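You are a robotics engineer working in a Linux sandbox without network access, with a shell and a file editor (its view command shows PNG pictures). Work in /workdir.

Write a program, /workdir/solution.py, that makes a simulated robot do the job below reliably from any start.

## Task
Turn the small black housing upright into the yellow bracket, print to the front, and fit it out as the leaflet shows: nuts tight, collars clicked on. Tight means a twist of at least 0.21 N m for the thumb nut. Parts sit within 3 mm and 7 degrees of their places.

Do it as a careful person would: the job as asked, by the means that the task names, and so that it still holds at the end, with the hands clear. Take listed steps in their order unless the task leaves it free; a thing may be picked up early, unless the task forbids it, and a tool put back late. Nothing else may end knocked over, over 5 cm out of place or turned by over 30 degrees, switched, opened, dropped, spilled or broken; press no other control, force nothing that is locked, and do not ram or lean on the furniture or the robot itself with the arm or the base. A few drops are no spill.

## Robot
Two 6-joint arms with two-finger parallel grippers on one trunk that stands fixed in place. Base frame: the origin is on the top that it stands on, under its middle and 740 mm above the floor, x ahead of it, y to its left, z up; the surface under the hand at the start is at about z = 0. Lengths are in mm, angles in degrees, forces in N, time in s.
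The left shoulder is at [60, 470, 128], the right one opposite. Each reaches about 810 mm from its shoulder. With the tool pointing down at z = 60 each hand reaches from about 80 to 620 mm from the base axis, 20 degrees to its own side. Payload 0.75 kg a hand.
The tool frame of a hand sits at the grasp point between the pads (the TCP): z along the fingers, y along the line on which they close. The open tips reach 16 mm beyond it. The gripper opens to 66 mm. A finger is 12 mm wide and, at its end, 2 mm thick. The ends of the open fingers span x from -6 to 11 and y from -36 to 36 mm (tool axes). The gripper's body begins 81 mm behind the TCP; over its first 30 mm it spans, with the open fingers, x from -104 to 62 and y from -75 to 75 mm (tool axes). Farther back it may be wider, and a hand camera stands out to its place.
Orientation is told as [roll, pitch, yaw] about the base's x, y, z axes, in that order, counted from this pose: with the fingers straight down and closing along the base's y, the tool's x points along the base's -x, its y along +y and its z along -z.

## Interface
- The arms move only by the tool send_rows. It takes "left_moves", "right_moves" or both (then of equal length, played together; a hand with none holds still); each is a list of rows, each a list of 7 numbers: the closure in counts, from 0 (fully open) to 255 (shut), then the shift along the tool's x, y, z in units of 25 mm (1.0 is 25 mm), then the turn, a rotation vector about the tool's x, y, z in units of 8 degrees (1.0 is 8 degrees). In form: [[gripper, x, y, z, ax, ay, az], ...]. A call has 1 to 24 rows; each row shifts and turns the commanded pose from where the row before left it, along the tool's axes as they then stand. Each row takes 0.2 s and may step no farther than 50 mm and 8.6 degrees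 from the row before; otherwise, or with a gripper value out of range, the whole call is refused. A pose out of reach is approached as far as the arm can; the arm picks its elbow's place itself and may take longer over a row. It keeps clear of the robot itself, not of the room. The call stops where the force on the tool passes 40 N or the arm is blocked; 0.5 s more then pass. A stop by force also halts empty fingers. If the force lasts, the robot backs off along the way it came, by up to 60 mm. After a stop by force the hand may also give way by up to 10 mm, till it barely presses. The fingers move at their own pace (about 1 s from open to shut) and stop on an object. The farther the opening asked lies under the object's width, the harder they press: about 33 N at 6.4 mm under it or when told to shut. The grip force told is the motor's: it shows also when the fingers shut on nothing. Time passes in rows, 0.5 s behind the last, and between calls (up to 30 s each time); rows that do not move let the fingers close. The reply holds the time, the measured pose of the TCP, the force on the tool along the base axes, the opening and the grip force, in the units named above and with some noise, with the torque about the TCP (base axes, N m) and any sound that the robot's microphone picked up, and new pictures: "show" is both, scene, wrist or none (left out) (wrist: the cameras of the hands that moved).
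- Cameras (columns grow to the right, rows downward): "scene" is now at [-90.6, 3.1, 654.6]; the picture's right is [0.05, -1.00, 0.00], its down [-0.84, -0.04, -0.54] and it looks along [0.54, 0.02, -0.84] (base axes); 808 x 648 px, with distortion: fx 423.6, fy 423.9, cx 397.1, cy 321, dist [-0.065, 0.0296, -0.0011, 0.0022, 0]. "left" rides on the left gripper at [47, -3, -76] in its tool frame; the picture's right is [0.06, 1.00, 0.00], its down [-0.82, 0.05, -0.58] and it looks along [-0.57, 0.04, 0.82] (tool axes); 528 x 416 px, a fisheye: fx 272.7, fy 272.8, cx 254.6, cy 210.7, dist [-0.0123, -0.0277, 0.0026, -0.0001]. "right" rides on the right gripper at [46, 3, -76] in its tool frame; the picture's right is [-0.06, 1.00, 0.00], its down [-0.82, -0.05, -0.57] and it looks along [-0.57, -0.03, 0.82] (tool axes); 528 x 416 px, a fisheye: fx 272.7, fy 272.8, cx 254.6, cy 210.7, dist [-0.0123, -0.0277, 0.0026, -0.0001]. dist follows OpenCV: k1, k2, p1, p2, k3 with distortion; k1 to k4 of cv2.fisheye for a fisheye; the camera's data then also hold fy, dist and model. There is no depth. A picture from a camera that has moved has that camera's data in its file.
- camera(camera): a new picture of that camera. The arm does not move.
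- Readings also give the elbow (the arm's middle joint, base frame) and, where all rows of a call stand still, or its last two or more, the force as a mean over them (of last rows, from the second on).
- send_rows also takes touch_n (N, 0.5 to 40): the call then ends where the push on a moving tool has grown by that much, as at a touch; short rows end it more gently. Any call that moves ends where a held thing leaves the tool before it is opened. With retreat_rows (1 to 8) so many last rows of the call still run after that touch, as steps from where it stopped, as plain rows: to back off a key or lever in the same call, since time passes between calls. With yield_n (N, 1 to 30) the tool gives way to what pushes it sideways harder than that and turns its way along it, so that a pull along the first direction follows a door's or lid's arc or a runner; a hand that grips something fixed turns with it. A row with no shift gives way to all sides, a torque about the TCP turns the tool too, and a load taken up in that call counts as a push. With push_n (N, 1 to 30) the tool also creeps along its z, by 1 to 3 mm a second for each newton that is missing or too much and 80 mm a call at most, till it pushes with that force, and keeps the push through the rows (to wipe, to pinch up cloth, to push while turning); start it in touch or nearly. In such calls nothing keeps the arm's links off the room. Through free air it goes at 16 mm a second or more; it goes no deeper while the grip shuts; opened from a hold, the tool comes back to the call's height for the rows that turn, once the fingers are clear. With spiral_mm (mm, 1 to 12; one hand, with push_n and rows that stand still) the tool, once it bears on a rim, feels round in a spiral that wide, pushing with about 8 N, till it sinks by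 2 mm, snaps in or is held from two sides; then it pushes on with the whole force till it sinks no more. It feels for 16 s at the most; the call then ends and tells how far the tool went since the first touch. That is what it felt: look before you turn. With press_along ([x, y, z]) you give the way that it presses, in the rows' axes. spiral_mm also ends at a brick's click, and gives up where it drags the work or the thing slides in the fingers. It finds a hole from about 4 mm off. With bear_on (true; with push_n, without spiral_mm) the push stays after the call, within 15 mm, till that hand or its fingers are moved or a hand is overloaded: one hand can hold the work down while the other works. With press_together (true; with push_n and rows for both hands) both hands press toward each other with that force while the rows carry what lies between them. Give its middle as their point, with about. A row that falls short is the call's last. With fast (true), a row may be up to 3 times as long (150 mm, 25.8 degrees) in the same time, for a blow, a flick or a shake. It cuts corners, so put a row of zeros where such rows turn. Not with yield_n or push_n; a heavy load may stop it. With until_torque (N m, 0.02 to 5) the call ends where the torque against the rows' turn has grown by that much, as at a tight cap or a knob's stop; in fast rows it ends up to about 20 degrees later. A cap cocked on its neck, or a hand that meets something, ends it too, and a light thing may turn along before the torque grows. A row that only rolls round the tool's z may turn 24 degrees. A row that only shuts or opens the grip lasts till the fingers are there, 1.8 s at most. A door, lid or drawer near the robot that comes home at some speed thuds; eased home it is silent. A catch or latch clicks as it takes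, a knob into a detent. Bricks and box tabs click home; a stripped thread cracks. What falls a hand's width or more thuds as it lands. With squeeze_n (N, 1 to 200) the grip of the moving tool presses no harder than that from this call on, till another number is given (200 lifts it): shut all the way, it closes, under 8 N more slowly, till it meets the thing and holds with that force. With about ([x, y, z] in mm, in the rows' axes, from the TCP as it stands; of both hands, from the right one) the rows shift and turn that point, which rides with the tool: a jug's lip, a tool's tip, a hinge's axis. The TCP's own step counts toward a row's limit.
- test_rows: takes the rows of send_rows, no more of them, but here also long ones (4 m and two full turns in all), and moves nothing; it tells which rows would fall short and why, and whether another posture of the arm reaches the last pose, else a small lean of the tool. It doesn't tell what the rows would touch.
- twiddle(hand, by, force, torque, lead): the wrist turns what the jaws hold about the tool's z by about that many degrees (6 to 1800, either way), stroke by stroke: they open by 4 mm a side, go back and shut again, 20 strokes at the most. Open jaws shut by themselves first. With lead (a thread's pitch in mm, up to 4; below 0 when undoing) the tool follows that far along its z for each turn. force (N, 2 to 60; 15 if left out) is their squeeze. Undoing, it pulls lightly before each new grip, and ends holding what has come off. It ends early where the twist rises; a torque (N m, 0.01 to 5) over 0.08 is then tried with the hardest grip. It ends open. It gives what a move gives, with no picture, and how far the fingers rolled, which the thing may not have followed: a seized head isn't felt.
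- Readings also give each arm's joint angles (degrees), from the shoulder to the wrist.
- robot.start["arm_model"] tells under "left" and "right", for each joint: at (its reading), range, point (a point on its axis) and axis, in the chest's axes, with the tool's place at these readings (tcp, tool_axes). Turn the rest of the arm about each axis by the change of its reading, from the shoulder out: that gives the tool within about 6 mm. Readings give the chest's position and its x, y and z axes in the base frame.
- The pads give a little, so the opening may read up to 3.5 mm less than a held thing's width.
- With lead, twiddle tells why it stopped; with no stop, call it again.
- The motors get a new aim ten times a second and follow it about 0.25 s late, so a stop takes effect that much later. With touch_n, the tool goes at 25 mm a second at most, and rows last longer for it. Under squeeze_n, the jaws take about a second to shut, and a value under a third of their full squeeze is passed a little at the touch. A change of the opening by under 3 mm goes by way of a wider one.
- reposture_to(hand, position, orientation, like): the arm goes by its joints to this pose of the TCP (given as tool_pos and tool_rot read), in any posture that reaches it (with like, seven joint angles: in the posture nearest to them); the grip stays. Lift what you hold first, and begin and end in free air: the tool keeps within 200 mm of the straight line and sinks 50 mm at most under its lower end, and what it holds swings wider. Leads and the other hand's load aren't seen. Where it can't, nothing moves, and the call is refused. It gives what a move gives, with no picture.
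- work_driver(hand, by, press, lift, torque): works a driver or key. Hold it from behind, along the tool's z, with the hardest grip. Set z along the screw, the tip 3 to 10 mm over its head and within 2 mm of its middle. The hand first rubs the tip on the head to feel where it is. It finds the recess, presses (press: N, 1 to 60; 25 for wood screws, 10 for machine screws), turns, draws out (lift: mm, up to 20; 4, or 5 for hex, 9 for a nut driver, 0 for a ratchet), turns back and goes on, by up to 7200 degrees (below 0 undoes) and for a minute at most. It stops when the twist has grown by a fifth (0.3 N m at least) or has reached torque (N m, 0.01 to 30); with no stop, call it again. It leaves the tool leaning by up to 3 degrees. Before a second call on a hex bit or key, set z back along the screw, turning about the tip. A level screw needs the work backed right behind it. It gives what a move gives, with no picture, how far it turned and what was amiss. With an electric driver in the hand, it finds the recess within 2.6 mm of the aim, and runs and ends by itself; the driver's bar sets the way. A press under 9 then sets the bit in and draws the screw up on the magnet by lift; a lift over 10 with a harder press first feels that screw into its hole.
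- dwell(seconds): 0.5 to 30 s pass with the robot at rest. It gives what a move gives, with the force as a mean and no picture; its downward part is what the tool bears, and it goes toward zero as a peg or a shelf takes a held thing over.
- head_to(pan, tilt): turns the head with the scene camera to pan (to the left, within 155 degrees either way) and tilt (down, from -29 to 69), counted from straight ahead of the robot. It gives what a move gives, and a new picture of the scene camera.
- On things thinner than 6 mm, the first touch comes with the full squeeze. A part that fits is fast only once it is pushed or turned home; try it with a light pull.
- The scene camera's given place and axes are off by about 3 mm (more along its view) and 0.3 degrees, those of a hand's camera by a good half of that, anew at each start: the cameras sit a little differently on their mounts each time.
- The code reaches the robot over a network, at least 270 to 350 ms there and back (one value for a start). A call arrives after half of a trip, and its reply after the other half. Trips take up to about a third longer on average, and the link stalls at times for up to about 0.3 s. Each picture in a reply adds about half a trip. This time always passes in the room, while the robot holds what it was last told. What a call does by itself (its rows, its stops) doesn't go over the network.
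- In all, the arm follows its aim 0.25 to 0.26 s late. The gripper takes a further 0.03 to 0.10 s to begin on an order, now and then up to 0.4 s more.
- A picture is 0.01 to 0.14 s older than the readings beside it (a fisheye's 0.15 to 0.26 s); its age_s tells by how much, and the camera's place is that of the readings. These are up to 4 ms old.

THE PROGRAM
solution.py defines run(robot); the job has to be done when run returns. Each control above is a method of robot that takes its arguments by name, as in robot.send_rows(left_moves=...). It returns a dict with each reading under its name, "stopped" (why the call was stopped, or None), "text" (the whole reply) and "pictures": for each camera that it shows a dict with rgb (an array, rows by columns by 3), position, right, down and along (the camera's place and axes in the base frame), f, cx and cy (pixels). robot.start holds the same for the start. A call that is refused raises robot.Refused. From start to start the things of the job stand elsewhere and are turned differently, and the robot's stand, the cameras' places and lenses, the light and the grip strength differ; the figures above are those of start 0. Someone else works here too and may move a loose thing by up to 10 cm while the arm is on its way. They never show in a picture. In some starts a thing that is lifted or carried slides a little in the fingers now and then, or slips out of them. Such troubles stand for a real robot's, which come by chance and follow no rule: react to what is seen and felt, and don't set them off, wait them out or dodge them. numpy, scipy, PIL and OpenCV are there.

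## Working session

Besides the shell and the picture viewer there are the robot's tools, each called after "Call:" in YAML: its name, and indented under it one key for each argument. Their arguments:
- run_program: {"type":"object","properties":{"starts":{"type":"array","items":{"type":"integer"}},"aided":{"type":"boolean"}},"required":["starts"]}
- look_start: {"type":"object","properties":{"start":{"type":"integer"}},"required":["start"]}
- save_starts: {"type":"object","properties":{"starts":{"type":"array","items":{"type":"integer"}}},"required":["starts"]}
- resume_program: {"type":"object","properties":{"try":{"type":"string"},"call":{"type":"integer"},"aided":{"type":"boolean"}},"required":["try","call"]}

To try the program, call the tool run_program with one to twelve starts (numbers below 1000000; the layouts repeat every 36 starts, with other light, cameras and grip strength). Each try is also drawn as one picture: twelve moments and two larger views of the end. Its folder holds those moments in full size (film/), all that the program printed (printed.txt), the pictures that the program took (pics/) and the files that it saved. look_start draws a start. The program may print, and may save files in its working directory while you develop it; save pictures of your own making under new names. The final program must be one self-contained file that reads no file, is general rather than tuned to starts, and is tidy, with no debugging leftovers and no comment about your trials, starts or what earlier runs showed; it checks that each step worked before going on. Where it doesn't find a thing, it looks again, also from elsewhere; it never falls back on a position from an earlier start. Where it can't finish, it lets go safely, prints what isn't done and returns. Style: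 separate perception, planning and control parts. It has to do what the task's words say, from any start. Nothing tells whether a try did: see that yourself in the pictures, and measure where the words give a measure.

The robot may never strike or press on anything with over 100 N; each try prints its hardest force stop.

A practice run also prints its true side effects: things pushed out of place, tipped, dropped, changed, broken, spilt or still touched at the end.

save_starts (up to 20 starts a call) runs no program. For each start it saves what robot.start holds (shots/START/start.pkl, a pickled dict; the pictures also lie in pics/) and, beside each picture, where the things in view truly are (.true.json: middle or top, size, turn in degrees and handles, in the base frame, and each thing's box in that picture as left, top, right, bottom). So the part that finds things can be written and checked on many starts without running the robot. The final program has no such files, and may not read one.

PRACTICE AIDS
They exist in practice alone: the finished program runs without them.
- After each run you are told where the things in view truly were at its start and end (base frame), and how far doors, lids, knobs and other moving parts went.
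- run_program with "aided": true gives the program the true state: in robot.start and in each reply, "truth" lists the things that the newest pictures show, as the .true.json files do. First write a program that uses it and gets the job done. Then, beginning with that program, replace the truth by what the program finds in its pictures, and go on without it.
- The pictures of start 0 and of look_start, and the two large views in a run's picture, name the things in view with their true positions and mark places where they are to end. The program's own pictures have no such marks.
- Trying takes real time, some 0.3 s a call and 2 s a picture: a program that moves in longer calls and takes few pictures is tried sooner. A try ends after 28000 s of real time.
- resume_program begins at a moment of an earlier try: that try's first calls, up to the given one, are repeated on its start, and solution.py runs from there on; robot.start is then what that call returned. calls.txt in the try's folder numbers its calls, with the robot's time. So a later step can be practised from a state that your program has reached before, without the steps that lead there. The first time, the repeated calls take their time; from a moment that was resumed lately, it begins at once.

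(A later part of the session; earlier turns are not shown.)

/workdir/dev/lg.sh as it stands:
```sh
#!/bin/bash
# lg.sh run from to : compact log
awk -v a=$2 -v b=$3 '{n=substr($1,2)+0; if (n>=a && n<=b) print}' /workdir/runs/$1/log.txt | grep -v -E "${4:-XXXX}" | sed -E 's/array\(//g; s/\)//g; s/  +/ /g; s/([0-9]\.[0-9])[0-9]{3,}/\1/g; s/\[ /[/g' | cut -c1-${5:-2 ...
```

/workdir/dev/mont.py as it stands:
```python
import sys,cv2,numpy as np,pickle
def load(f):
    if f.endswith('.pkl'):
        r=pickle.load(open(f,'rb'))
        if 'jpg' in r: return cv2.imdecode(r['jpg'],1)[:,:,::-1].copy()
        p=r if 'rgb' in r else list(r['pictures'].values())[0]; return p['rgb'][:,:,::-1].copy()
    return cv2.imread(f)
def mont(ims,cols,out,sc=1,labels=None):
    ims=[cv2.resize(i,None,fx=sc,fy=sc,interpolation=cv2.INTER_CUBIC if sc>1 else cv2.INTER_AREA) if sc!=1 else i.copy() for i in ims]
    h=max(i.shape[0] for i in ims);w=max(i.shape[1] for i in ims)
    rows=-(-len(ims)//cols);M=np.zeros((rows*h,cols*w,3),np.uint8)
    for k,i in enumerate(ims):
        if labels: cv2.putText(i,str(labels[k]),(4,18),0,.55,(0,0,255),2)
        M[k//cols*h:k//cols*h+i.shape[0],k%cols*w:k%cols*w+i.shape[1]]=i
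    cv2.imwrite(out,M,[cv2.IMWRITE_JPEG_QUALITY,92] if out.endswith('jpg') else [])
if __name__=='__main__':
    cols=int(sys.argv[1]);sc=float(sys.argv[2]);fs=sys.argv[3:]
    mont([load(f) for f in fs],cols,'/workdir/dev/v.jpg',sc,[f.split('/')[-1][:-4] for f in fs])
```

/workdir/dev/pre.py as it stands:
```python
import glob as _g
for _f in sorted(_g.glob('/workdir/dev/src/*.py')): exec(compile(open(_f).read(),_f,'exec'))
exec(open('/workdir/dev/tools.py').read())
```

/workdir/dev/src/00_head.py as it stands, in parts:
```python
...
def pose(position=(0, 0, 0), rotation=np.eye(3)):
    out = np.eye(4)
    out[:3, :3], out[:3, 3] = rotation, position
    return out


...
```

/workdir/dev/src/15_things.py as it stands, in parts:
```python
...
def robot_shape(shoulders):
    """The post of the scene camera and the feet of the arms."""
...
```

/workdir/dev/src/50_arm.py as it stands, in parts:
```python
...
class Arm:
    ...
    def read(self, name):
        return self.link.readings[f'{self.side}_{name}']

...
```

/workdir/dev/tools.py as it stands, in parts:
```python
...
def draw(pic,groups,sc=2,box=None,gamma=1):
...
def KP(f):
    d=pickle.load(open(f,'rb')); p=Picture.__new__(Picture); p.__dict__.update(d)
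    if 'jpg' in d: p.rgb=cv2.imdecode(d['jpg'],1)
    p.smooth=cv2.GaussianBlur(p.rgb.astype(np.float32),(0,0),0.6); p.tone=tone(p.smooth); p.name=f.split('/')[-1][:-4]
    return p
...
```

Call:
run_program:
  starts: [288,289,290,291,292,293,294,295,296,297,298,299]

```text
start 288: the program ran to its end; ended at 802 s after 350 calls; force stops 0; side effects: none; picture: runs/036_start288/film.png
truly, at the start (base frame, mm): small black housing middle [348.0, 331.0, 19.0], turned -86.0 degrees; green spring middle [472.0, 182.0, 23.0], turned 52.0 degrees; white slider middle [194.0, 165.0, 7.0], turned -53.0 degrees; toe clamp middle [397.0, 63.0, 6.0], turned 110.0 degrees; grey hose spout middle [182.0, -120.0, 25.0], turned -46.0 degrees; toe clamp middle [526.0, -281.0, 6.0], turned 19.0 degrees; grey hose spout middle [464.0, 91.0, 25.0], turned 99.0 degrees; thumb nut middle [181.0, -223.0, 8.0], turned 100.0 degrees; orange collar middle [346.0, -143.0, 10.0], turned -87.0 degrees; thumb nut middle [270.0, -254.0, 8.0], turned 48.0 degrees; orange collar middle [297.0, -338.0, 10.0], turned -133.0 degrees; leaflet middle [611.0, 41.0, 133.0], turned -89.0 degrees
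truly, at the end (base frame, mm): small black housing middle [305.0, 50.0, 99.0], turned -90.0 degrees; green spring middle [472.0, 182.0, 23.0], turned 52.0 degrees; white slider middle [194.0, 165.0, 7.0], turned -53.0 degrees; toe clamp middle [304.0, 137.0, 66.0], turned 90.0 degrees; grey hose spout middle [182.0, -120.0, 25.0], turned -46.0 degrees; toe clamp middle [305.0, -36.0, 66.0], turned -90.0 degrees; grey hose spout middle [464.0, 91.0, 25.0], turned 99.0 degrees; thumb nut middle [75.0, 22.0, 15.0], turned 51.0 degrees; orange collar middle [346.0, -143.0, 10.0], turned -87.0 degrees; thumb nut middle [305.0, -55.0, 80.0], turned -11.0 degrees; orange collar middle [297.0, -338.0, 10.0], turned -133.0 degrees
Could not fit the left thumb nut: the thumb nut has slipped out of the fingers.
Could not fit the left thumb nut: no thumb nut can be reached.
Could not fit the left thumb nut: no thumb nut can be reached.
Could not fit the left thumb nut: no thumb nut can be reached.
Could not fit the left thumb nut: no thumb nut can be reached.
Could not fit the left thumb nut: no thumb nut can be reached.
Could not fit the left thumb nut: no thumb nut can be reached.
Could not fit the left thumb nut: no thumb nut can be reached.
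Could not fit the left thumb nut: no thumb nut can be reached.
Not done: fit the left thumb nut, tighten the left thumb nut, fit the spring, fit the slider, fit the short spout, fit the tall spout, fit the short collar, fit the tall collar.

start 289: the program ran to its end; ended at 1508 s after 794 calls; force stops 0; side effects: none; picture: runs/036_start289/film.png
truly, at the start (base frame, mm): small black housing middle [164.0, 273.0, 19.0], turned -107.0 degrees; green spring middle [40.0, 87.0, 23.0], turned 24.0 degrees; white slider middle [247.0, 388.0, 7.0], turned -81.0 degrees; toe clamp middle [200.0, -433.0, 6.0], turned 23.0 degrees; grey hose spout middle [338.0, -138.0, 25.0], turned 146.0 degrees; toe clamp middle [167.0, -192.0, 6.0], turned 2.0 degrees; grey hose spout middle [334.0, -32.0, 25.0], turned -55.0 degrees; thumb nut middle [54.0, -326.0, 8.0], turned -40.0 degrees; orange collar middle [301.0, -219.0, 10.0], turned 94.0 degrees; thumb nut middle [99.0, -251.0, 8.0], turned -102.0 degrees; orange collar middle [380.0, -356.0, 10.0], turned 33.0 degrees; leaflet middle [495.0, 42.0, 133.0], turned -86.0 degrees
truly, at the end (base frame, mm): small black housing middle [206.0, 0.0, 99.0], turned -90.0 degrees; toe clamp middle [205.0, 86.0, 66.0], turned 90.0 degrees; grey hose spout middle [206.0, -30.0, 142.0], turned 178.0 degrees; toe clamp middle [206.0, -87.0, 66.0], turned -90.0 degrees; grey hose spout middle [205.0, 30.0, 197.0], turned -70.0 degrees; thumb nut middle [205.0, 105.0, 80.0], turned -80.0 degrees; orange collar middle [206.0, -30.0, 129.0], turned 124.0 degrees; thumb nut middle [205.0, -105.0, 80.0], turned -145.0 degrees; orange collar middle [205.0, 30.0, 184.0], turned 94.0 degrees
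The cable guide is assembled.

start 290: the program ran to its end; ended at 1516 s after 734 calls; force stops 0; side effects: none; picture: runs/036_start290/film.png
truly, at the start (base frame, mm): small black housing middle [366.0, 197.0, 19.0], turned -104.0 degrees; green spring middle [367.0, 346.0, 23.0], turned -147.0 degrees; white slider middle [414.0, 321.0, 7.0], turned -152.0 degrees; toe clamp middle [466.0, -112.0, 6.0], turned 115.0 degrees; grey hose spout middle [377.0, -326.0, 25.0], turned 126.0 degrees; toe clamp middle [436.0, -18.0, 6.0], turned -142.0 degrees; grey hose spout middle [60.0, -116.0, 25.0], turned -38.0 degrees; thumb nut middle [147.0, -377.0, 8.0], turned -175.0 degrees; orange collar middle [464.0, -354.0, 10.0], turned -89.0 degrees; thumb nut middle [243.0, -347.0, 8.0], turned 145.0 degrees; orange collar middle [351.0, -403.0, 10.0], turned -104.0 degrees; leaflet middle [658.0, 23.0, 133.0], turned -88.0 degrees
truly, at the end (base frame, mm): small black housing middle [305.0, -50.0, 99.0], turned -90.0 degrees; green spring middle [306.0, -20.0, 135.0], turned 22.0 degrees; white slider middle [306.0, -20.0, 164.0], turned 22.0 degrees; toe clamp middle [304.0, 37.0, 66.0], turned 90.0 degrees; grey hose spout middle [305.0, -20.0, 197.0], turned 156.0 degrees; toe clamp middle [305.0, -136.0, 66.0], turned -90.0 degrees; grey hose spout middle [305.0, -80.0, 142.0], turned -54.0 degrees; thumb nut middle [305.0, 55.0, 80.0], turned -89.0 degrees; orange collar middle [305.0, -80.0, 129.0], turned -45.0 degrees; thumb nut middle [305.0, -155.0, 80.0], turned 140.0 degrees; orange collar middle [305.0, -20.0, 184.0], turned -59.0 degrees
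solution.py:2333: UserWarning: Gimbal lock detected. Setting third angle to zero since it is not possible to uniquely determine all angles.
  arm, goal = self.bring(step)
Could not fit the left thumb nut: the fingers did not get hold of the thumb nut.
Could not fit the left thumb nut: the thumb nut does not stay put in the fingers.
The cable guide is assembled.

start 291: the program ran to its end; ended at 1443 s after 711 calls; force stops 0; side effects: none; picture: runs/036_start291/film.png
truly, at the start (base frame, mm): small black housing middle [247.0, 251.0, 19.0], turned -81.0 degrees; green spring middle [389.0, 38.0, 23.0], turned -15.0 degrees; white slider middle [182.0, -74.0, 7.0], turned 171.0 degrees; toe clamp middle [5.0, -102.0, 6.0], turned -51.0 degrees; grey hose spout middle [400.0, -310.0, 25.0], turned 180.0 degrees; toe clamp middle [387.0, -13.0, 6.0], turned 16.0 degrees; grey hose spout middle [88.0, -81.0, 25.0], turned 84.0 degrees; thumb nut middle [264.0, -223.0, 8.0], turned -111.0 degrees; orange collar middle [327.0, -221.0, 10.0], turned -70.0 degrees; thumb nut middle [219.0, -311.0, 8.0], turned -104.0 degrees; orange collar middle [286.0, -384.0, 10.0], turned -116.0 degrees; leaflet middle [574.0, -57.0, 133.0], turned -98.0 degrees
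truly, at the end (base frame, mm): small black housing middle [256.0, 0.0, 99.0], turned -90.0 degrees; green spring middle [255.0, 31.0, 135.0], turned -24.0 degrees; white slider middle [256.0, 30.0, 164.0], turned 128.0 degrees; toe clamp middle [255.0, -86.0, 66.0], turned -90.0 degrees; grey hose spout middle [256.0, 30.0, 197.0], turned 23.0 degrees; toe clamp middle [256.0, 86.0, 66.0], turned 90.0 degrees; grey hose spout middle [255.0, -30.0, 142.0], turned 67.0 degrees; thumb nut middle [255.0, 105.0, 80.0], turned -94.0 degrees; orange collar middle [255.0, -30.0, 129.0], turned -54.0 degrees; thumb nut middle [255.0, -105.0, 80.0], turned -108.0 degrees; orange collar middle [256.0, 30.0, 184.0], turned 79.0 degrees
Could not fit the left thumb nut: the thumb nut has slipped out of the fingers.
Could not fit the left thumb nut: the thumb nut is not where it was.
The cable guide is assembled.

start 292: the program ran to its end; ended at 1335 s after 684 calls; force stops 0; side effects: none; picture: runs/036_start292/film.png
truly, at the start (base frame, mm): small black housing middle [92.0, 253.0, 19.0], turned -80.0 degrees; green spring middle [199.0, 387.0, 23.0], turned 82.0 degrees; white slider middle [293.0, 314.0, 7.0], turned 140.0 degrees; toe clamp middle [22.0, -115.0, 6.0], turned -79.0 degrees; grey hose spout middle [185.0, -193.0, 25.0], turned -103.0 degrees; toe clamp middle [224.0, 16.0, 6.0], turned -94.0 degrees; grey hose spout middle [271.0, -260.0, 25.0], turned 89.0 degrees; thumb nut middle [41.0, -314.0, 8.0], turned -175.0 degrees; orange collar middle [120.0, -335.0, 10.0], turned -125.0 degrees; thumb nut middle [186.0, -269.0, 8.0], turned -83.0 degrees; orange collar middle [201.0, -367.0, 10.0], turned -94.0 degrees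; leaflet middle [413.0, -3.0, 133.0], turned -100.0 degrees
truly, at the end (base frame, mm): small black housing middle [156.0, 1.0, 99.0], turned -90.0 degrees; green spring middle [155.0, 31.0, 135.0], turned 157.0 degrees; white slider middle [155.0, 31.0, 164.0], turned 97.0 degrees; toe clamp middle [154.0, -86.0, 66.0], turned -90.0 degrees; grey hose spout middle [156.0, -30.0, 142.0], turned -90.0 degrees; toe clamp middle [156.0, 87.0, 66.0], turned 90.0 degrees; grey hose spout middle [155.0, 30.0, 197.0], turned 105.0 degrees; thumb nut middle [155.0, 105.0, 80.0], turned 138.0 degrees; orange collar middle [156.0, 31.0, 184.0], turned 40.0 degrees; thumb nut middle [155.0, -105.0, 80.0], turned -82.0 degrees; orange collar middle [156.0, -29.0, 129.0], turned -169.0 degrees
The cable guide is assembled.

start 293: the program ran to its end; ended at 1481 s after 783 calls; force stops 0; side effects: none; picture: runs/036_start293/film.png
truly, at the start (base frame, mm): small black housing middle [336.0, 330.0, 19.0], turned -91.0 degrees; green spring middle [366.0, 218.0, 23.0], turned 133.0 degrees; white slider middle [189.0, 217.0, 7.0], turned 46.0 degrees; toe clamp middle [475.0, -18.0, 6.0], turned 157.0 degrees; grey hose spout middle [198.0, -62.0, 25.0], turned -71.0 degrees; toe clamp middle [465.0, -145.0, 6.0], turned -165.0 degrees; grey hose spout middle [511.0, 73.0, 25.0], turned -91.0 degrees; thumb nut middle [189.0, -309.0, 8.0], turned -108.0 degrees; orange collar middle [298.0, -281.0, 10.0], turned -92.0 degrees; thumb nut middle [244.0, -169.0, 8.0], turned -94.0 degrees; orange collar middle [529.0, -297.0, 10.0], turned -106.0 degrees; leaflet middle [644.0, 15.0, 133.0], turned -90.0 degrees
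truly, at the end (base frame, mm): small black housing middle [306.0, 51.0, 99.0], turned -90.0 degrees; toe clamp middle [305.0, 137.0, 66.0], turned 89.0 degrees; grey hose spout middle [305.0, 21.0, 142.0], turned -82.0 degrees; toe clamp middle [305.0, -36.0, 66.0], turned -90.0 degrees; grey hose spout middle [305.0, 81.0, 197.0], turned -106.0 degrees; thumb nut middle [305.0, 155.0, 80.0], turned -70.0 degrees; orange collar middle [306.0, 81.0, 184.0], turned 87.0 degrees; thumb nut middle [305.0, -55.0, 80.0], turned -120.0 degrees; orange collar middle [306.0, 21.0, 129.0], turned -59.0 degrees
The cable guide is assembled.

start 294: the program ran to its end; ended at 1304 s after 682 calls; force stops 0; side effects: none; picture: runs/036_start294/film.png
truly, at the start (base frame, mm): small black housing middle [194.0, 302.0, 19.0], turned -91.0 degrees; green spring middle [305.0, 157.0, 23.0], turned 144.0 degrees; white slider middle [25.0, 230.0, 7.0], turned 133.0 degrees; toe clamp middle [241.0, -395.0, 6.0], turned 16.0 degrees; grey hose spout middle [245.0, 168.0, 25.0], turned 110.0 degrees; toe clamp middle [292.0, -85.0, 6.0], turned 109.0 degrees; grey hose spout middle [303.0, 22.0, 25.0], turned 78.0 degrees; thumb nut middle [214.0, -170.0, 8.0], turned -81.0 degrees; orange collar middle [176.0, -241.0, 10.0], turned -105.0 degrees; thumb nut middle [30.0, -309.0, 8.0], turned 61.0 degrees; orange collar middle [141.0, -329.0, 10.0], turned -99.0 degrees; leaflet middle [468.0, 92.0, 133.0], turned -85.0 degrees
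truly, at the end (base frame, mm): small black housing middle [155.0, 50.0, 99.0], turned -90.0 degrees; toe clamp middle [156.0, 137.0, 66.0], turned 90.0 degrees; grey hose spout middle [155.0, 20.0, 142.0], turned 93.0 degrees; toe clamp middle [155.0, -36.0, 66.0], turned -90.0 degrees; grey hose spout middle [155.0, 80.0, 197.0], turned 64.0 degrees; thumb nut middle [155.0, -55.0, 80.0], turned -111.0 degrees; orange collar middle [155.0, 20.0, 129.0], turned -126.0 degrees; thumb nut middle [155.0, 155.0, 80.0], turned 14.0 degrees; orange collar middle [155.0, 80.0, 184.0], turned 83.0 degrees; leaflet middle [468.0, 92.0, 133.0], turned -85.0 degrees
Could not fit the slider: the slider is not where it was.
The cable guide is assembled.

start 295: the program ran to its end; ended at 1646 s after 765 calls; force stops 0; side effects: none; picture: runs/036_start295/film.png
truly, at the start (base frame, mm): small black housing middle [175.0, 265.0, 19.0], turned -110.0 degrees; green spring middle [282.0, 427.0, 23.0], turned -100.0 degrees; white slider middle [350.0, -77.0, 7.0], turned 149.0 degrees; toe clamp middle [373.0, -175.0, 6.0], turned -158.0 degrees; grey hose spout middle [386.0, -383.0, 25.0], turned -102.0 degrees; toe clamp middle [507.0, -311.0, 6.0], turned -71.0 degrees; grey hose spout middle [99.0, -88.0, 25.0], turned 168.0 degrees; thumb nut middle [58.0, -255.0, 8.0], turned -175.0 degrees; orange collar middle [386.0, -276.0, 10.0], turned -113.0 degrees; thumb nut middle [236.0, -296.0, 8.0], turned -60.0 degrees; orange collar middle [472.0, -230.0, 10.0], turned -66.0 degrees
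truly, at the end (base frame, mm): small black housing middle [256.0, 1.0, 99.0], turned -90.0 degrees; toe clamp middle [255.0, -87.0, 66.0], turned -90.0 degrees; grey hose spout middle [256.0, -30.0, 142.0], turned -48.0 degrees; toe clamp middle [256.0, 87.0, 66.0], turned 90.0 degrees; grey hose spout middle [256.0, 30.0, 197.0], turned -164.0 degrees; thumb nut middle [255.0, 105.0, 80.0], turned 144.0 degrees; orange collar middle [256.0, -29.0, 129.0], turned -83.0 degrees; thumb nut middle [255.0, -105.0, 80.0], turned -78.0 degrees; orange collar middle [256.0, 31.0, 184.0], turned 171.0 degrees
Could not fit the housing: the housing has slipped out of the fingers.
Could not fit the housing: the housing has slipped out of the fingers.
Could not fit the left thumb nut: the thumb nut has slipped out of the fingers.
The cable guide is assembled.

start 296: the program ran to its end; ended at 1382 s after 679 calls; force stops 0; side effects: none; picture: runs/036_start296/film.png
truly, at the start (base frame, mm): small black housing middle [371.0, 296.0, 19.0], turned -98.0 degrees; green spring middle [369.0, 113.0, 23.0], turned 36.0 degrees; white slider middle [198.0, 355.0, 7.0], turned -4.0 degrees; toe clamp middle [500.0, -292.0, 6.0], turned 169.0 degrees; grey hose spout middle [421.0, 146.0, 25.0], turned -3.0 degrees; toe clamp middle [440.0, 38.0, 6.0], turned 171.0 degrees; grey hose spout middle [171.0, -352.0, 25.0], turned 89.0 degrees; thumb nut middle [339.0, -176.0, 8.0], turned -74.0 degrees; orange collar middle [432.0, -184.0, 10.0], turned -75.0 degrees; thumb nut middle [230.0, -201.0, 8.0], turned -7.0 degrees; orange collar middle [358.0, -342.0, 10.0], turned -93.0 degrees; leaflet middle [605.0, 12.0, 133.0], turned -94.0 degrees
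truly, at the end (base frame, mm): small black housing middle [306.0, 50.0, 99.0], turned -90.0 degrees; green spring middle [307.0, 80.0, 135.0], turned -112.0 degrees; white slider middle [305.0, 79.0, 164.0], turned -24.0 degrees; toe clamp middle [305.0, -36.0, 66.0], turned -89.0 degrees; grey hose spout middle [306.0, 20.0, 142.0], turned -32.0 degrees; toe clamp middle [305.0, 137.0, 66.0], turned 90.0 degrees; grey hose spout middle [306.0, 79.0, 197.0], turned -91.0 degrees; thumb nut middle [305.0, -55.0, 80.0], turned -92.0 degrees; orange collar middle [306.0, 20.0, 129.0], turned -47.0 degrees; thumb nut middle [305.0, 155.0, 80.0], turned 2.0 degrees; orange collar middle [306.0, 80.0, 184.0], turned 100.0 degrees
solution.py:2333: UserWarning: Gimbal lock detected. Setting third angle to zero since it is not possible to uniquely determine all angles.
  arm, goal = self.bring(step)
Could not fit the short collar: the collar has slipped out of the fingers.
The cable guide is assembled.

start 297: the program ran to its end; ended at 1361 s after 652 calls; force stops 0; side effects: none; picture: runs/036_start297/film.png
truly, at the start (base frame, mm): small black housing middle [358.0, 231.0, 19.0], turned -103.0 degrees; green spring middle [230.0, 384.0, 23.0], turned 152.0 degrees; white slider middle [33.0, 279.0, 7.0], turned 28.0 degrees; toe clamp middle [358.0, -62.0, 6.0], turned -83.0 degrees; grey hose spout middle [423.0, -44.0, 25.0], turned 126.0 degrees; toe clamp middle [96.0, -93.0, 6.0], turned 64.0 degrees; grey hose spout middle [170.0, -340.0, 25.0], turned 95.0 degrees; thumb nut middle [73.0, -332.0, 8.0], turned -130.0 degrees; orange collar middle [247.0, -311.0, 10.0], turned -87.0 degrees; thumb nut middle [260.0, -240.0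, 8.0], turned 42.0 degrees; orange collar middle [413.0, -235.0, 10.0], turned -113.0 degrees; leaflet middle [594.0, -130.0, 133.0], turned -88.0 degrees
truly, at the end (base frame, mm): small black housing middle [256.0, -1.0, 99.0], turned -90.0 degrees; green spring middle [256.0, 29.0, 135.0], turned 123.0 degrees; white slider middle [255.0, 29.0, 164.0], turned 178.0 degrees; toe clamp middle [255.0, 87.0, 66.0], turned 90.0 degrees; grey hose spout middle [255.0, 29.0, 197.0], turned 158.0 degrees; toe clamp middle [255.0, -88.0, 66.0], turned -90.0 degrees; grey hose spout middle [256.0, -31.0, 142.0], turned 126.0 degrees; thumb nut middle [255.0, 105.0, 80.0], turned -151.0 degrees; orange collar middle [255.0, 29.0, 184.0], turned 153.0 degrees; thumb nut middle [255.0, -105.0, 80.0], turned 18.0 degrees; orange collar middle [256.0, -31.0, 129.0], turned -82.0 degrees
solution.py:2333: UserWarning: Gimbal lock detected. Setting third angle to zero since it is not possible to uniquely determine all angles.
  arm, goal = self.bring(step)
The cable guide is assembled.

start 298: the program ran to its end; ended at 1304 s after 658 calls; force stops 0; side effects: none; picture: runs/036_start298/film.png
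truly, at the start (base frame, mm): small black housing middle [378.0, 302.0, 19.0], turned -89.0 degrees; green spring middle [376.0, 160.0, 23.0], turned 144.0 degrees; white slider middle [111.0, 217.0, 7.0], turned 125.0 degrees; toe clamp middle [566.0, -299.0, 6.0], turned 157.0 degrees; grey hose spout middle [209.0, -297.0, 25.0], turned 0.0 degrees; toe clamp middle [54.0, -117.0, 6.0], turned -61.0 degrees; grey hose spout middle [319.0, -207.0, 25.0], turned 119.0 degrees; thumb nut middle [234.0, -148.0, 8.0], turned -121.0 degrees; orange collar middle [495.0, -154.0, 10.0], turned -67.0 degrees; thumb nut middle [384.0, -154.0, 8.0], turned -121.0 degrees; orange collar middle [448.0, -230.0, 10.0], turned 161.0 degrees; leaflet middle [651.0, 141.0, 133.0], turned -91.0 degrees
truly, at the end (base frame, mm): small black housing middle [305.0, 50.0, 99.0], turned -91.0 degrees; green spring middle [306.0, 81.0, 135.0], turned 91.0 degrees; white slider middle [305.0, 80.0, 164.0], turned 138.0 degrees; toe clamp middle [306.0, 137.0, 66.0], turned 90.0 degrees; grey hose spout middle [306.0, 81.0, 197.0], turned -135.0 degrees; toe clamp middle [305.0, -37.0, 66.0], turned -90.0 degrees; grey hose spout middle [305.0, 20.0, 142.0], turned 135.0 degrees; thumb nut middle [305.0, 155.0, 80.0], turned 115.0 degrees; orange collar middle [305.0, 80.0, 184.0], turned 23.0 degrees; thumb nut middle [305.0, -55.0, 80.0], turned -140.0 degrees; orange collar middle [305.0, 20.0, 129.0], turned -169.0 degrees
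The cable guide is assembled.

start 299: the program ran to its end; ended at 1388 s after 660 calls; force stops 0; side effects: none; picture: runs/036_start299/film.png
truly, at the start (base frame, mm): small black housing middle [271.0, 188.0, 19.0], turned -93.0 degrees; green spring middle [382.0, 305.0, 23.0], turned 36.0 degrees; white slider middle [404.0, 354.0, 7.0], turned -73.0 degrees; toe clamp middle [319.0, -242.0, 6.0], turned -54.0 degrees; grey hose spout middle [474.0, 106.0, 25.0], turned 22.0 degrees; toe clamp middle [102.0, -137.0, 6.0], turned 19.0 degrees; grey hose spout middle [132.0, -267.0, 25.0], turned -22.0 degrees; thumb nut middle [210.0, -237.0, 8.0], turned 168.0 degrees; orange collar middle [424.0, -261.0, 10.0], turned -120.0 degrees; thumb nut middle [323.0, -415.0, 8.0], turned -81.0 degrees; orange collar middle [470.0, -388.0, 10.0], turned -117.0 degrees; leaflet middle [651.0, -166.0, 133.0], turned -87.0 degrees
truly, at the end (base frame, mm): small black housing middle [306.0, -50.0, 99.0], turned -90.0 degrees; green spring middle [305.0, -21.0, 135.0], turned -149.0 degrees; white slider middle [306.0, -20.0, 164.0], turned 113.0 degrees; toe clamp middle [305.0, -137.0, 66.0], turned -90.0 degrees; grey hose spout middle [306.0, -20.0, 197.0], turned 113.0 degrees; toe clamp middle [304.0, 37.0, 66.0], turned 90.0 degrees; grey hose spout middle [306.0, -80.0, 142.0], turned -22.0 degrees; thumb nut middle [305.0, -155.0, 80.0], turned 147.0 degrees; orange collar middle [306.0, -80.0, 129.0], turned -90.0 degrees; thumb nut middle [305.0, 55.0, 80.0], turned 76.0 degrees; orange collar middle [306.0, -20.0, 184.0], turned -72.0 degrees
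Could not fit the right toe clamp: the fingers did not get hold of the toe clamp.
The cable guide is assembled.
```

```bash
cd /workdir/dev; cut -c1-200 /tmp/c.txt | grep -v "OK 0" ; grep -c "OK 0" /tmp/c.txt; ./lg.sh 036_start288 290 360 'lower|patch|localise|feel|stroke' 260 | head -70; ls ../runs/036_start288 | grep k03
```

```text
/workdir/solution.py:2333: UserWarning: Gimbal lock detected. Setting third angle to zero since it is not possible to uniquely determine all angles.
  arm, goal = self.bring(step)
22
[294] closed 28.3 [-0.8 -0.4 2.9 -0.3 -0.1 0.2]
[296] ! stopped in row 10 (left hand: the held thing left the tool; the commanded pose is now the measured one
[296] TROUBLE fit the left thumb nut the thumb nut has slipped out of the fingers 
[301] SURVEY collar[297. -339.] collar[347. -143.] mb nut[75. 21.]L spring[474. 182.] spout[182. -120.] slider[196. 167.] spout[466. 91.] [520.1 41.4]
[301] TROUBLE fit the left thumb nut no thumb nut can be reached 
[302] SURVEY collar[297. -339.] collar[347. -143.] spring[474. 182.] spout[182. -120.] slider[196. 167.] spout[466. 91.] [520.1 41.4]
[302] SEARCH [75. 21.1 10. ] 78
[305] silhouettes [0.85, 0.57, 0.85, 0.6]
[305] edges 0 0.93 0.93 45 [0.3 0.9 0.1 -0.1 -0.1 -0.2]
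[305] edges 0 0.93 0.93 45 [0.3 0.9 0.1 -0.1 -0.1 -0.2]
[305] TROUBLE fit the left thumb nut no thumb nut can be reached 
[309] SURVEY collar[297. -339.] collar[347. -143.] spring[474. 182.] spout[182. -120.] slider[196. 167.] spout[466. 91.] [520.1 41.4]
[309] SEARCH [73.3 21.6 10. ] 78
[312] silhouettes [0.86, 0.57, 0.86, 0.59]
[312] edges 0 0.94 0.94 35 [0.1 -0.4 0.2 0. 0. 0.3]
[312] edges 0 0.94 0.94 35 [0.1 -0.4 0.2 0. 0. 0.3]
[312] TROUBLE fit the left thumb nut no thumb nut can be reached 
[316] SURVEY collar[297. -339.] collar[347. -143.] spring[474. 182.] spout[182. -120.] slider[196. 167.] spout[466. 91.] [520.1 41.4]
[316] SEARCH [73.3 21.7 10. ] 78
[319] silhouettes [0.86, 0.58, 0.86, 0.6]
[319] edges 0 0.94 0.94 35 [0.3 -0.3 0.2 0. 0. -0.8]
[319] edges 0 0.97 0.97 35 [0.3 1.1 0.2 0. 0. -0.8]
[319] TROUBLE fit the left thumb nut no thumb nut can be reached 
[323] SURVEY collar[297. -339.] collar[347. -143.] spring[474. 182.] spout[182. -120.] slider[196. 167.] spout[466. 91.] [520.1 41.4]
[323] SEARCH [73.5 21.9 10. ] 78
[326] silhouettes [0.86, 0.58, 0.86, 0.61]
[326] edges 0 0.94 0.94 45 [-1.1 -0.4 0.1 -0. -0.1 0.1]
[326] edges 0 0.94 0.94 45 [-1.1 -0.4 0.1 -0. -0.1 0.1]
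[326] TROUBLE fit the left thumb nut no thumb nut can be reached 
[330] SURVEY collar[297. -339.] collar[347. -143.] spring[474. 182.] spout[182. -120.] slider[196. 167.] spout[466. 91.] [520.1 41.4]
[330] SEARCH [73.3 22. 10. ] 78
[333] silhouettes [0.86, 0.59, 0.86, 0.6]
[333] edges 0 0.95 0.95 49 [-0.8 1. 0. -0.1 -0.1 -1.1]
[333] edges 0 0.95 0.95 49 [-0.8 1. 0. -0.1 -0.1 -1.1]
[333] TROUBLE fit the left thumb nut no thumb nut can be reached 
[337] SURVEY collar[297. -339.] collar[347. -143.] spring[474. 182.] spout[182. -120.] slider[196. 167.] spout[466. 91.] [520.1 41.4]
[337] SEARCH [73.6 21.9 10. ] 78
[340] silhouettes [0.86, 0.58, 0.86, 0.6]
[340] edges 0 0.98 0.98 49 [-1. -0.1 0.1 -0. -0. 0. ]
[340] edges 0 0.94 0.94 47 [0.3 -0.3 0.1 -0. -0. 0.1]
[340] TROUBLE fit the left thumb nut no thumb nut can be reached 
[344] SURVEY collar[297. -339.] collar[347. -143.] spring[474. 182.] spout[182. -120.] slider[196. 167.] spout[466. 91.] [520.1 41.4]
[344] SEARCH [73.4 22. 10. ] 78
[347] silhouettes [0.85, 0.58, 0.85, 0.6]
[347] edges 0 0.91 0.91 49 [0.3 1. 0.1 -0. -0.1 -0.8]
[347] edges 0 0.91 0.91 49 [0.3 1. 0.1 -0. -0.1 -0.8]
[347] TROUBLE fit the left thumb nut no thumb nut can be reached 
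[350] END cpu 187
k0301_scene.pkl
k0302_scene.pkl
k0305_search.pkl
k0309_scene.pkl
k0312_search.pkl
k0316_scene.pkl
k0319_search.pkl
k0323_scene.pkl
k0326_search.pkl
k0330_scene.pkl
k0333_search.pkl
k0337_scene.pkl
k0340_search.pkl
k0344_scene.pkl
k0347_search.pkl
```

```bash
cd /workdir/dev; sed -n 60,90p tools.py; python3 - <<'EOF'
exec(open('pre.py').read())
p=KP('/workdir/runs/036_start288/k0302_scene.pkl'); q=KP('/workdir/runs/036_start288/k0305_search.pkl'); r=KP('/workdir/runs/036_start288/k0340_search.pkl')
rs=robot_shape([np.array([60,470,128.]),np.array([60,-470,128.])])
a=cv2.resize(p.rgb[250:560,220:600,::-1],(612,499))
cv2.imwrite('v.jpg',np.hstack([a,draw(q,[([(rs,pose())],[])],1.2),cv2.resize(r.rgb[:,:,::-1],None,fx=1.2,fy=1.2)]))
print([t for t in q.loose if t[0]=='thumb nut'])
EOF
```

```text
def KP(f):
    d=pickle.load(open(f,'rb')); p=Picture.__new__(Picture); p.__dict__.update(d)
    if 'jpg' in d: p.rgb=cv2.imdecode(d['jpg'],1)
    p.smooth=cv2.GaussianBlur(p.rgb.astype(np.float32),(0,0),0.6); p.tone=tone(p.smooth); p.name=f.split('/')[-1][:-4]
    return p
def KS(run,pat='*'): return [KP(f) for f in sorted(glob.glob(f'/workdir/runs/{run}*/k*{pat}*.pkl'))]
def truth_thing(t):
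    kind = {'small black housing': HOUSING, 'green spring': SPRING, 'white slider': SLIDER, 'toe clamp': CLAMP, 'grey hose spout': SPOUT, 'thumb nut': NUT, 'orange collar': COLLAR}.get(t['name'])
    if kind is None: return None
    if kind is HOUSING and t['tilt'] > 45: return Thing(kind, pose(t['centre'], turn([0, 0, t['yaw'] + 90]) @ turn([0, 90, 0])) @ pose([0, 0, -87]))
    return Thing(kind, pose([*t['centre'][:2], t['foot_top_z'][0]], turn([0, 0, t['yaw']])))
[('thumb nut', array([[ 0.  , -0.61, -0.79, 79.68],
       [-0.  , -0.79,  0.61, 16.73],
       [-1.  ,  0.  , -0.  , 14.76],
       [ 0.  ,  0.  ,  0.  ,  1.  ]]))]
```

View /workdir/dev/v.jpg

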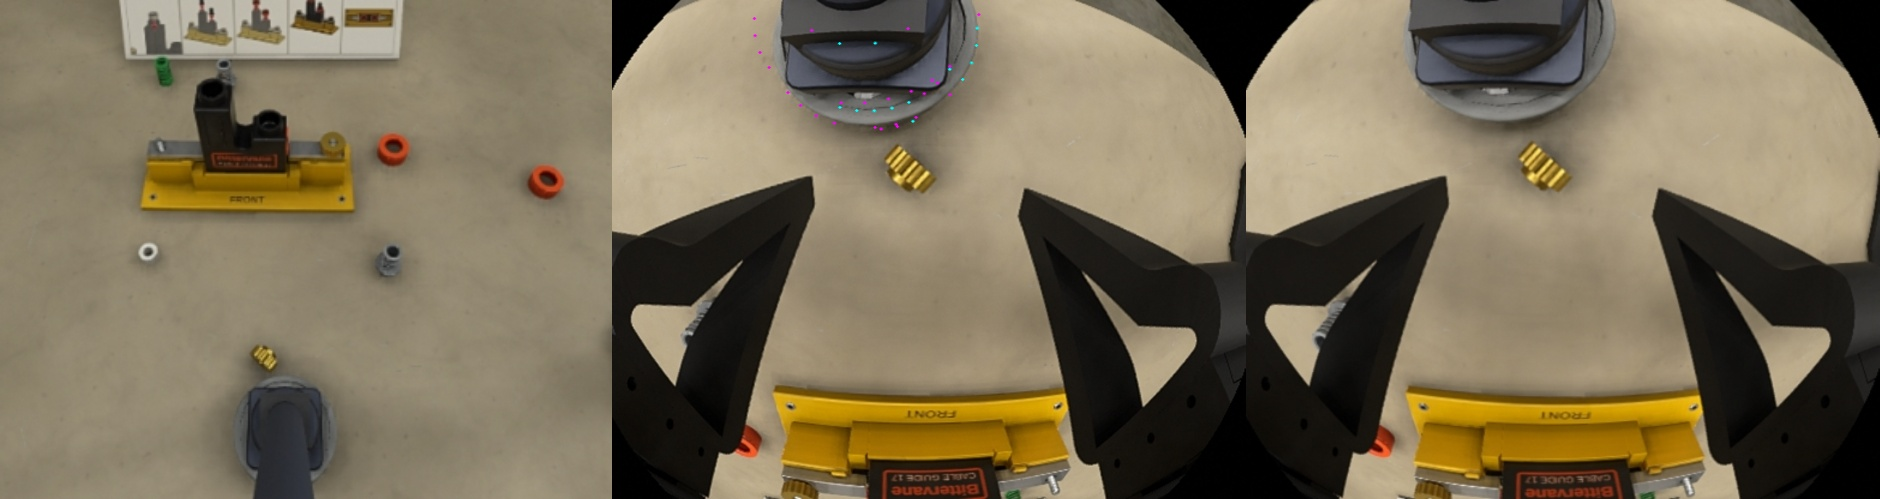

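```bash
cd /workdir/dev; ls exp | tail -8; grep -l restore exp/x*.py | tail -3; cat $(grep -l restore exp/x*.py | tail -1); sed -n 296,304p ../runs/036_start288/calls.txt | cut -c1-150; sed -n 1,40p off.py
```

```text
x20.py
x3.py
x4.py
x5.py
x6.py
x7.py
x8.py
x9.py
exp/x7.py
exp/x8.py
exp/x9.py
def put(job, step, rims, twist=0, home=2.5, off=(0,0,0)):
    arm, goal = job.bring(step); thing = arm.held
    tool = job.align(arm, step, goal)
    checkpoint(step.name.replace(' ', '_') + '_over', job)
    h = arm.feel_down(shifted(tool, off), carry(arm.in_hand, step.point), rims, twist, home); log('LEFT', h)
    job.measure_load(arm, job.observe(arm))
    checkpoint(step.name.replace(' ', '_') + '_down', job)
    return arm, thing, goal, tool, h
def release(job, step, arm, thing, goal):
    done(job, step, thing, goal); job.let_go(arm, thing.kind.height - thing.kind.grip[2] + 25)
    keep(job.observe(arm), 'after', B=job.bench.bracket, H=job.bench.housing.pose, w=arm.opening)
    job.park(); truth_survey(job)
    checkpoint(step.name.replace(' ', '_'), job)
def experiment(robot):
    job = restore('/workdir/runs/011_start0/cp_housing.pkl', robot); steps = assembly_steps()
    job.bench.housing.pose = job.bench.bracket @ steps[0].place
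    for i, rims, twist, home in ((1, (29.5, 5.5), 2, 2.5), (5, (24,), 0, 1), (6, (6,), 0, 2.5), (7, (14,), 0, 2.5), (8, (14,), 0, 2.5), (9, (48, 30, 15), 0, 2.5)):
        step = steps[i]
        arm, thing, goal, tool, h = put(job, step, rims, twist, home)
        if h > 3 and i != 9: break
        if i == 9:
            for n in (10, 20, 30): arm.play([], rest=6, push_n=n); where(arm, tool, 'pushed')
            arm.anchor()
        release(job, step, arm, thing, goal)
296 657.3 s send_rows
297 658.4 s send_rows
298 659.6 s send_rows
299 661.5 s send_rows
300 665.3 s send_rows
301 665.7 s camera
302 668.4 s camera
303 674.9 s send_rows
304 676.2 s send_rows
# offline: the whole job with a kinematic fake robot and perception stubs
import os,sys,json; os.makedirs(f'/tmp/off{os.getpid()}',exist_ok=True); os.chdir(f'/tmp/off{os.getpid()}')
exec(compile(open('/workdir/solution.py').read(),'/workdir/solution.py','exec'))
exec(open('/workdir/dev/tools.py').read())
LOG=[]
def log(*a): LOG.append(a)
def keep(*a,**k): pass
def checkpoint(*a): pass
class Fake:
    Refused=KeyError
    def __init__(s,start):
        s.start=start; s.r={k:v for k,v in start.items() if k!='pictures'}; s.w=dict(left=0,right=0); s.rows=0; s.calls=0
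        s.P={h:toolpose(s.r,h) for h in('left','right')}
    def send_rows(s,**k):
        s.calls+=1
        for h in s.P:
            for r in k.get(h+'_moves',[]):
                assert 0<=r[0]<=255 and np.linalg.norm(r[1:4])<=2 and (np.linalg.norm(r[4:])<=8.6/8 or not any(r[1:6]) and abs(r[6])<=3),r
                s.P[h]=s.P[h]@pose(np.array(r[1:4])*25,turn(np.array(r[4:])*8)); s.r[h+'_width']=max(s.w[h],66*(1-r[0]/255)); s.rows+=1
            s.r[h+'_tool_pos']=list(s.P[h][:3,3]); s.r[h+'_tool_rot']=list(tool_angles(s.P[h])[::-1])
        return dict(s.r,text='',stopped='torque' if 'until_torque' in k else None,pictures={})
    def camera(s,camera): return dict(text='',stopped=None,pictures=s.start['pictures'])
def joint_play(p): return np.full(6,1e-4)
class Pic: tool=pose()
Job.observe=lambda s,arm:Pic; Job.measure_load=lambda *a:None; Job.on_seat=lambda s,a,p,st,g:g; Job.survey=lambda s:s.park()
Arm.tighten=lambda s,r:0.4; Arm.look=lambda s:Pic; Arm.calibrate_mount=lambda s,p:None
Arm.localise=lambda *a:Fit(pose(),1.,100,0,0,0)
def locate(p,thing,*a):
    for h in F.w: F.w[h]=thing.kind.width
    return thing
def find_in_place(p,thing,*a):
    for h in F.w: F.w[h]=NUT.width if thing.kind is NUT else 0
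    return thing
def shows_in_bore(*a): return True
Arm.sink=lambda s,d:s.rise(-6)
def insert(s,arm,step,goal,offset): arm.follow(leg(arm.tool,goal@inverse(arm.in_hand))); return True
Job.insert=insert
def dry(st,jitter=0,seed=0):
    global F; LOG.clear(); rng=np.random.default_rng(seed)
    F=Fake(pickle.load(open(f'/workdir/shots/{st}/start.pkl','rb'))); job=Job(F); b=job.bench; t0=time.time()
```

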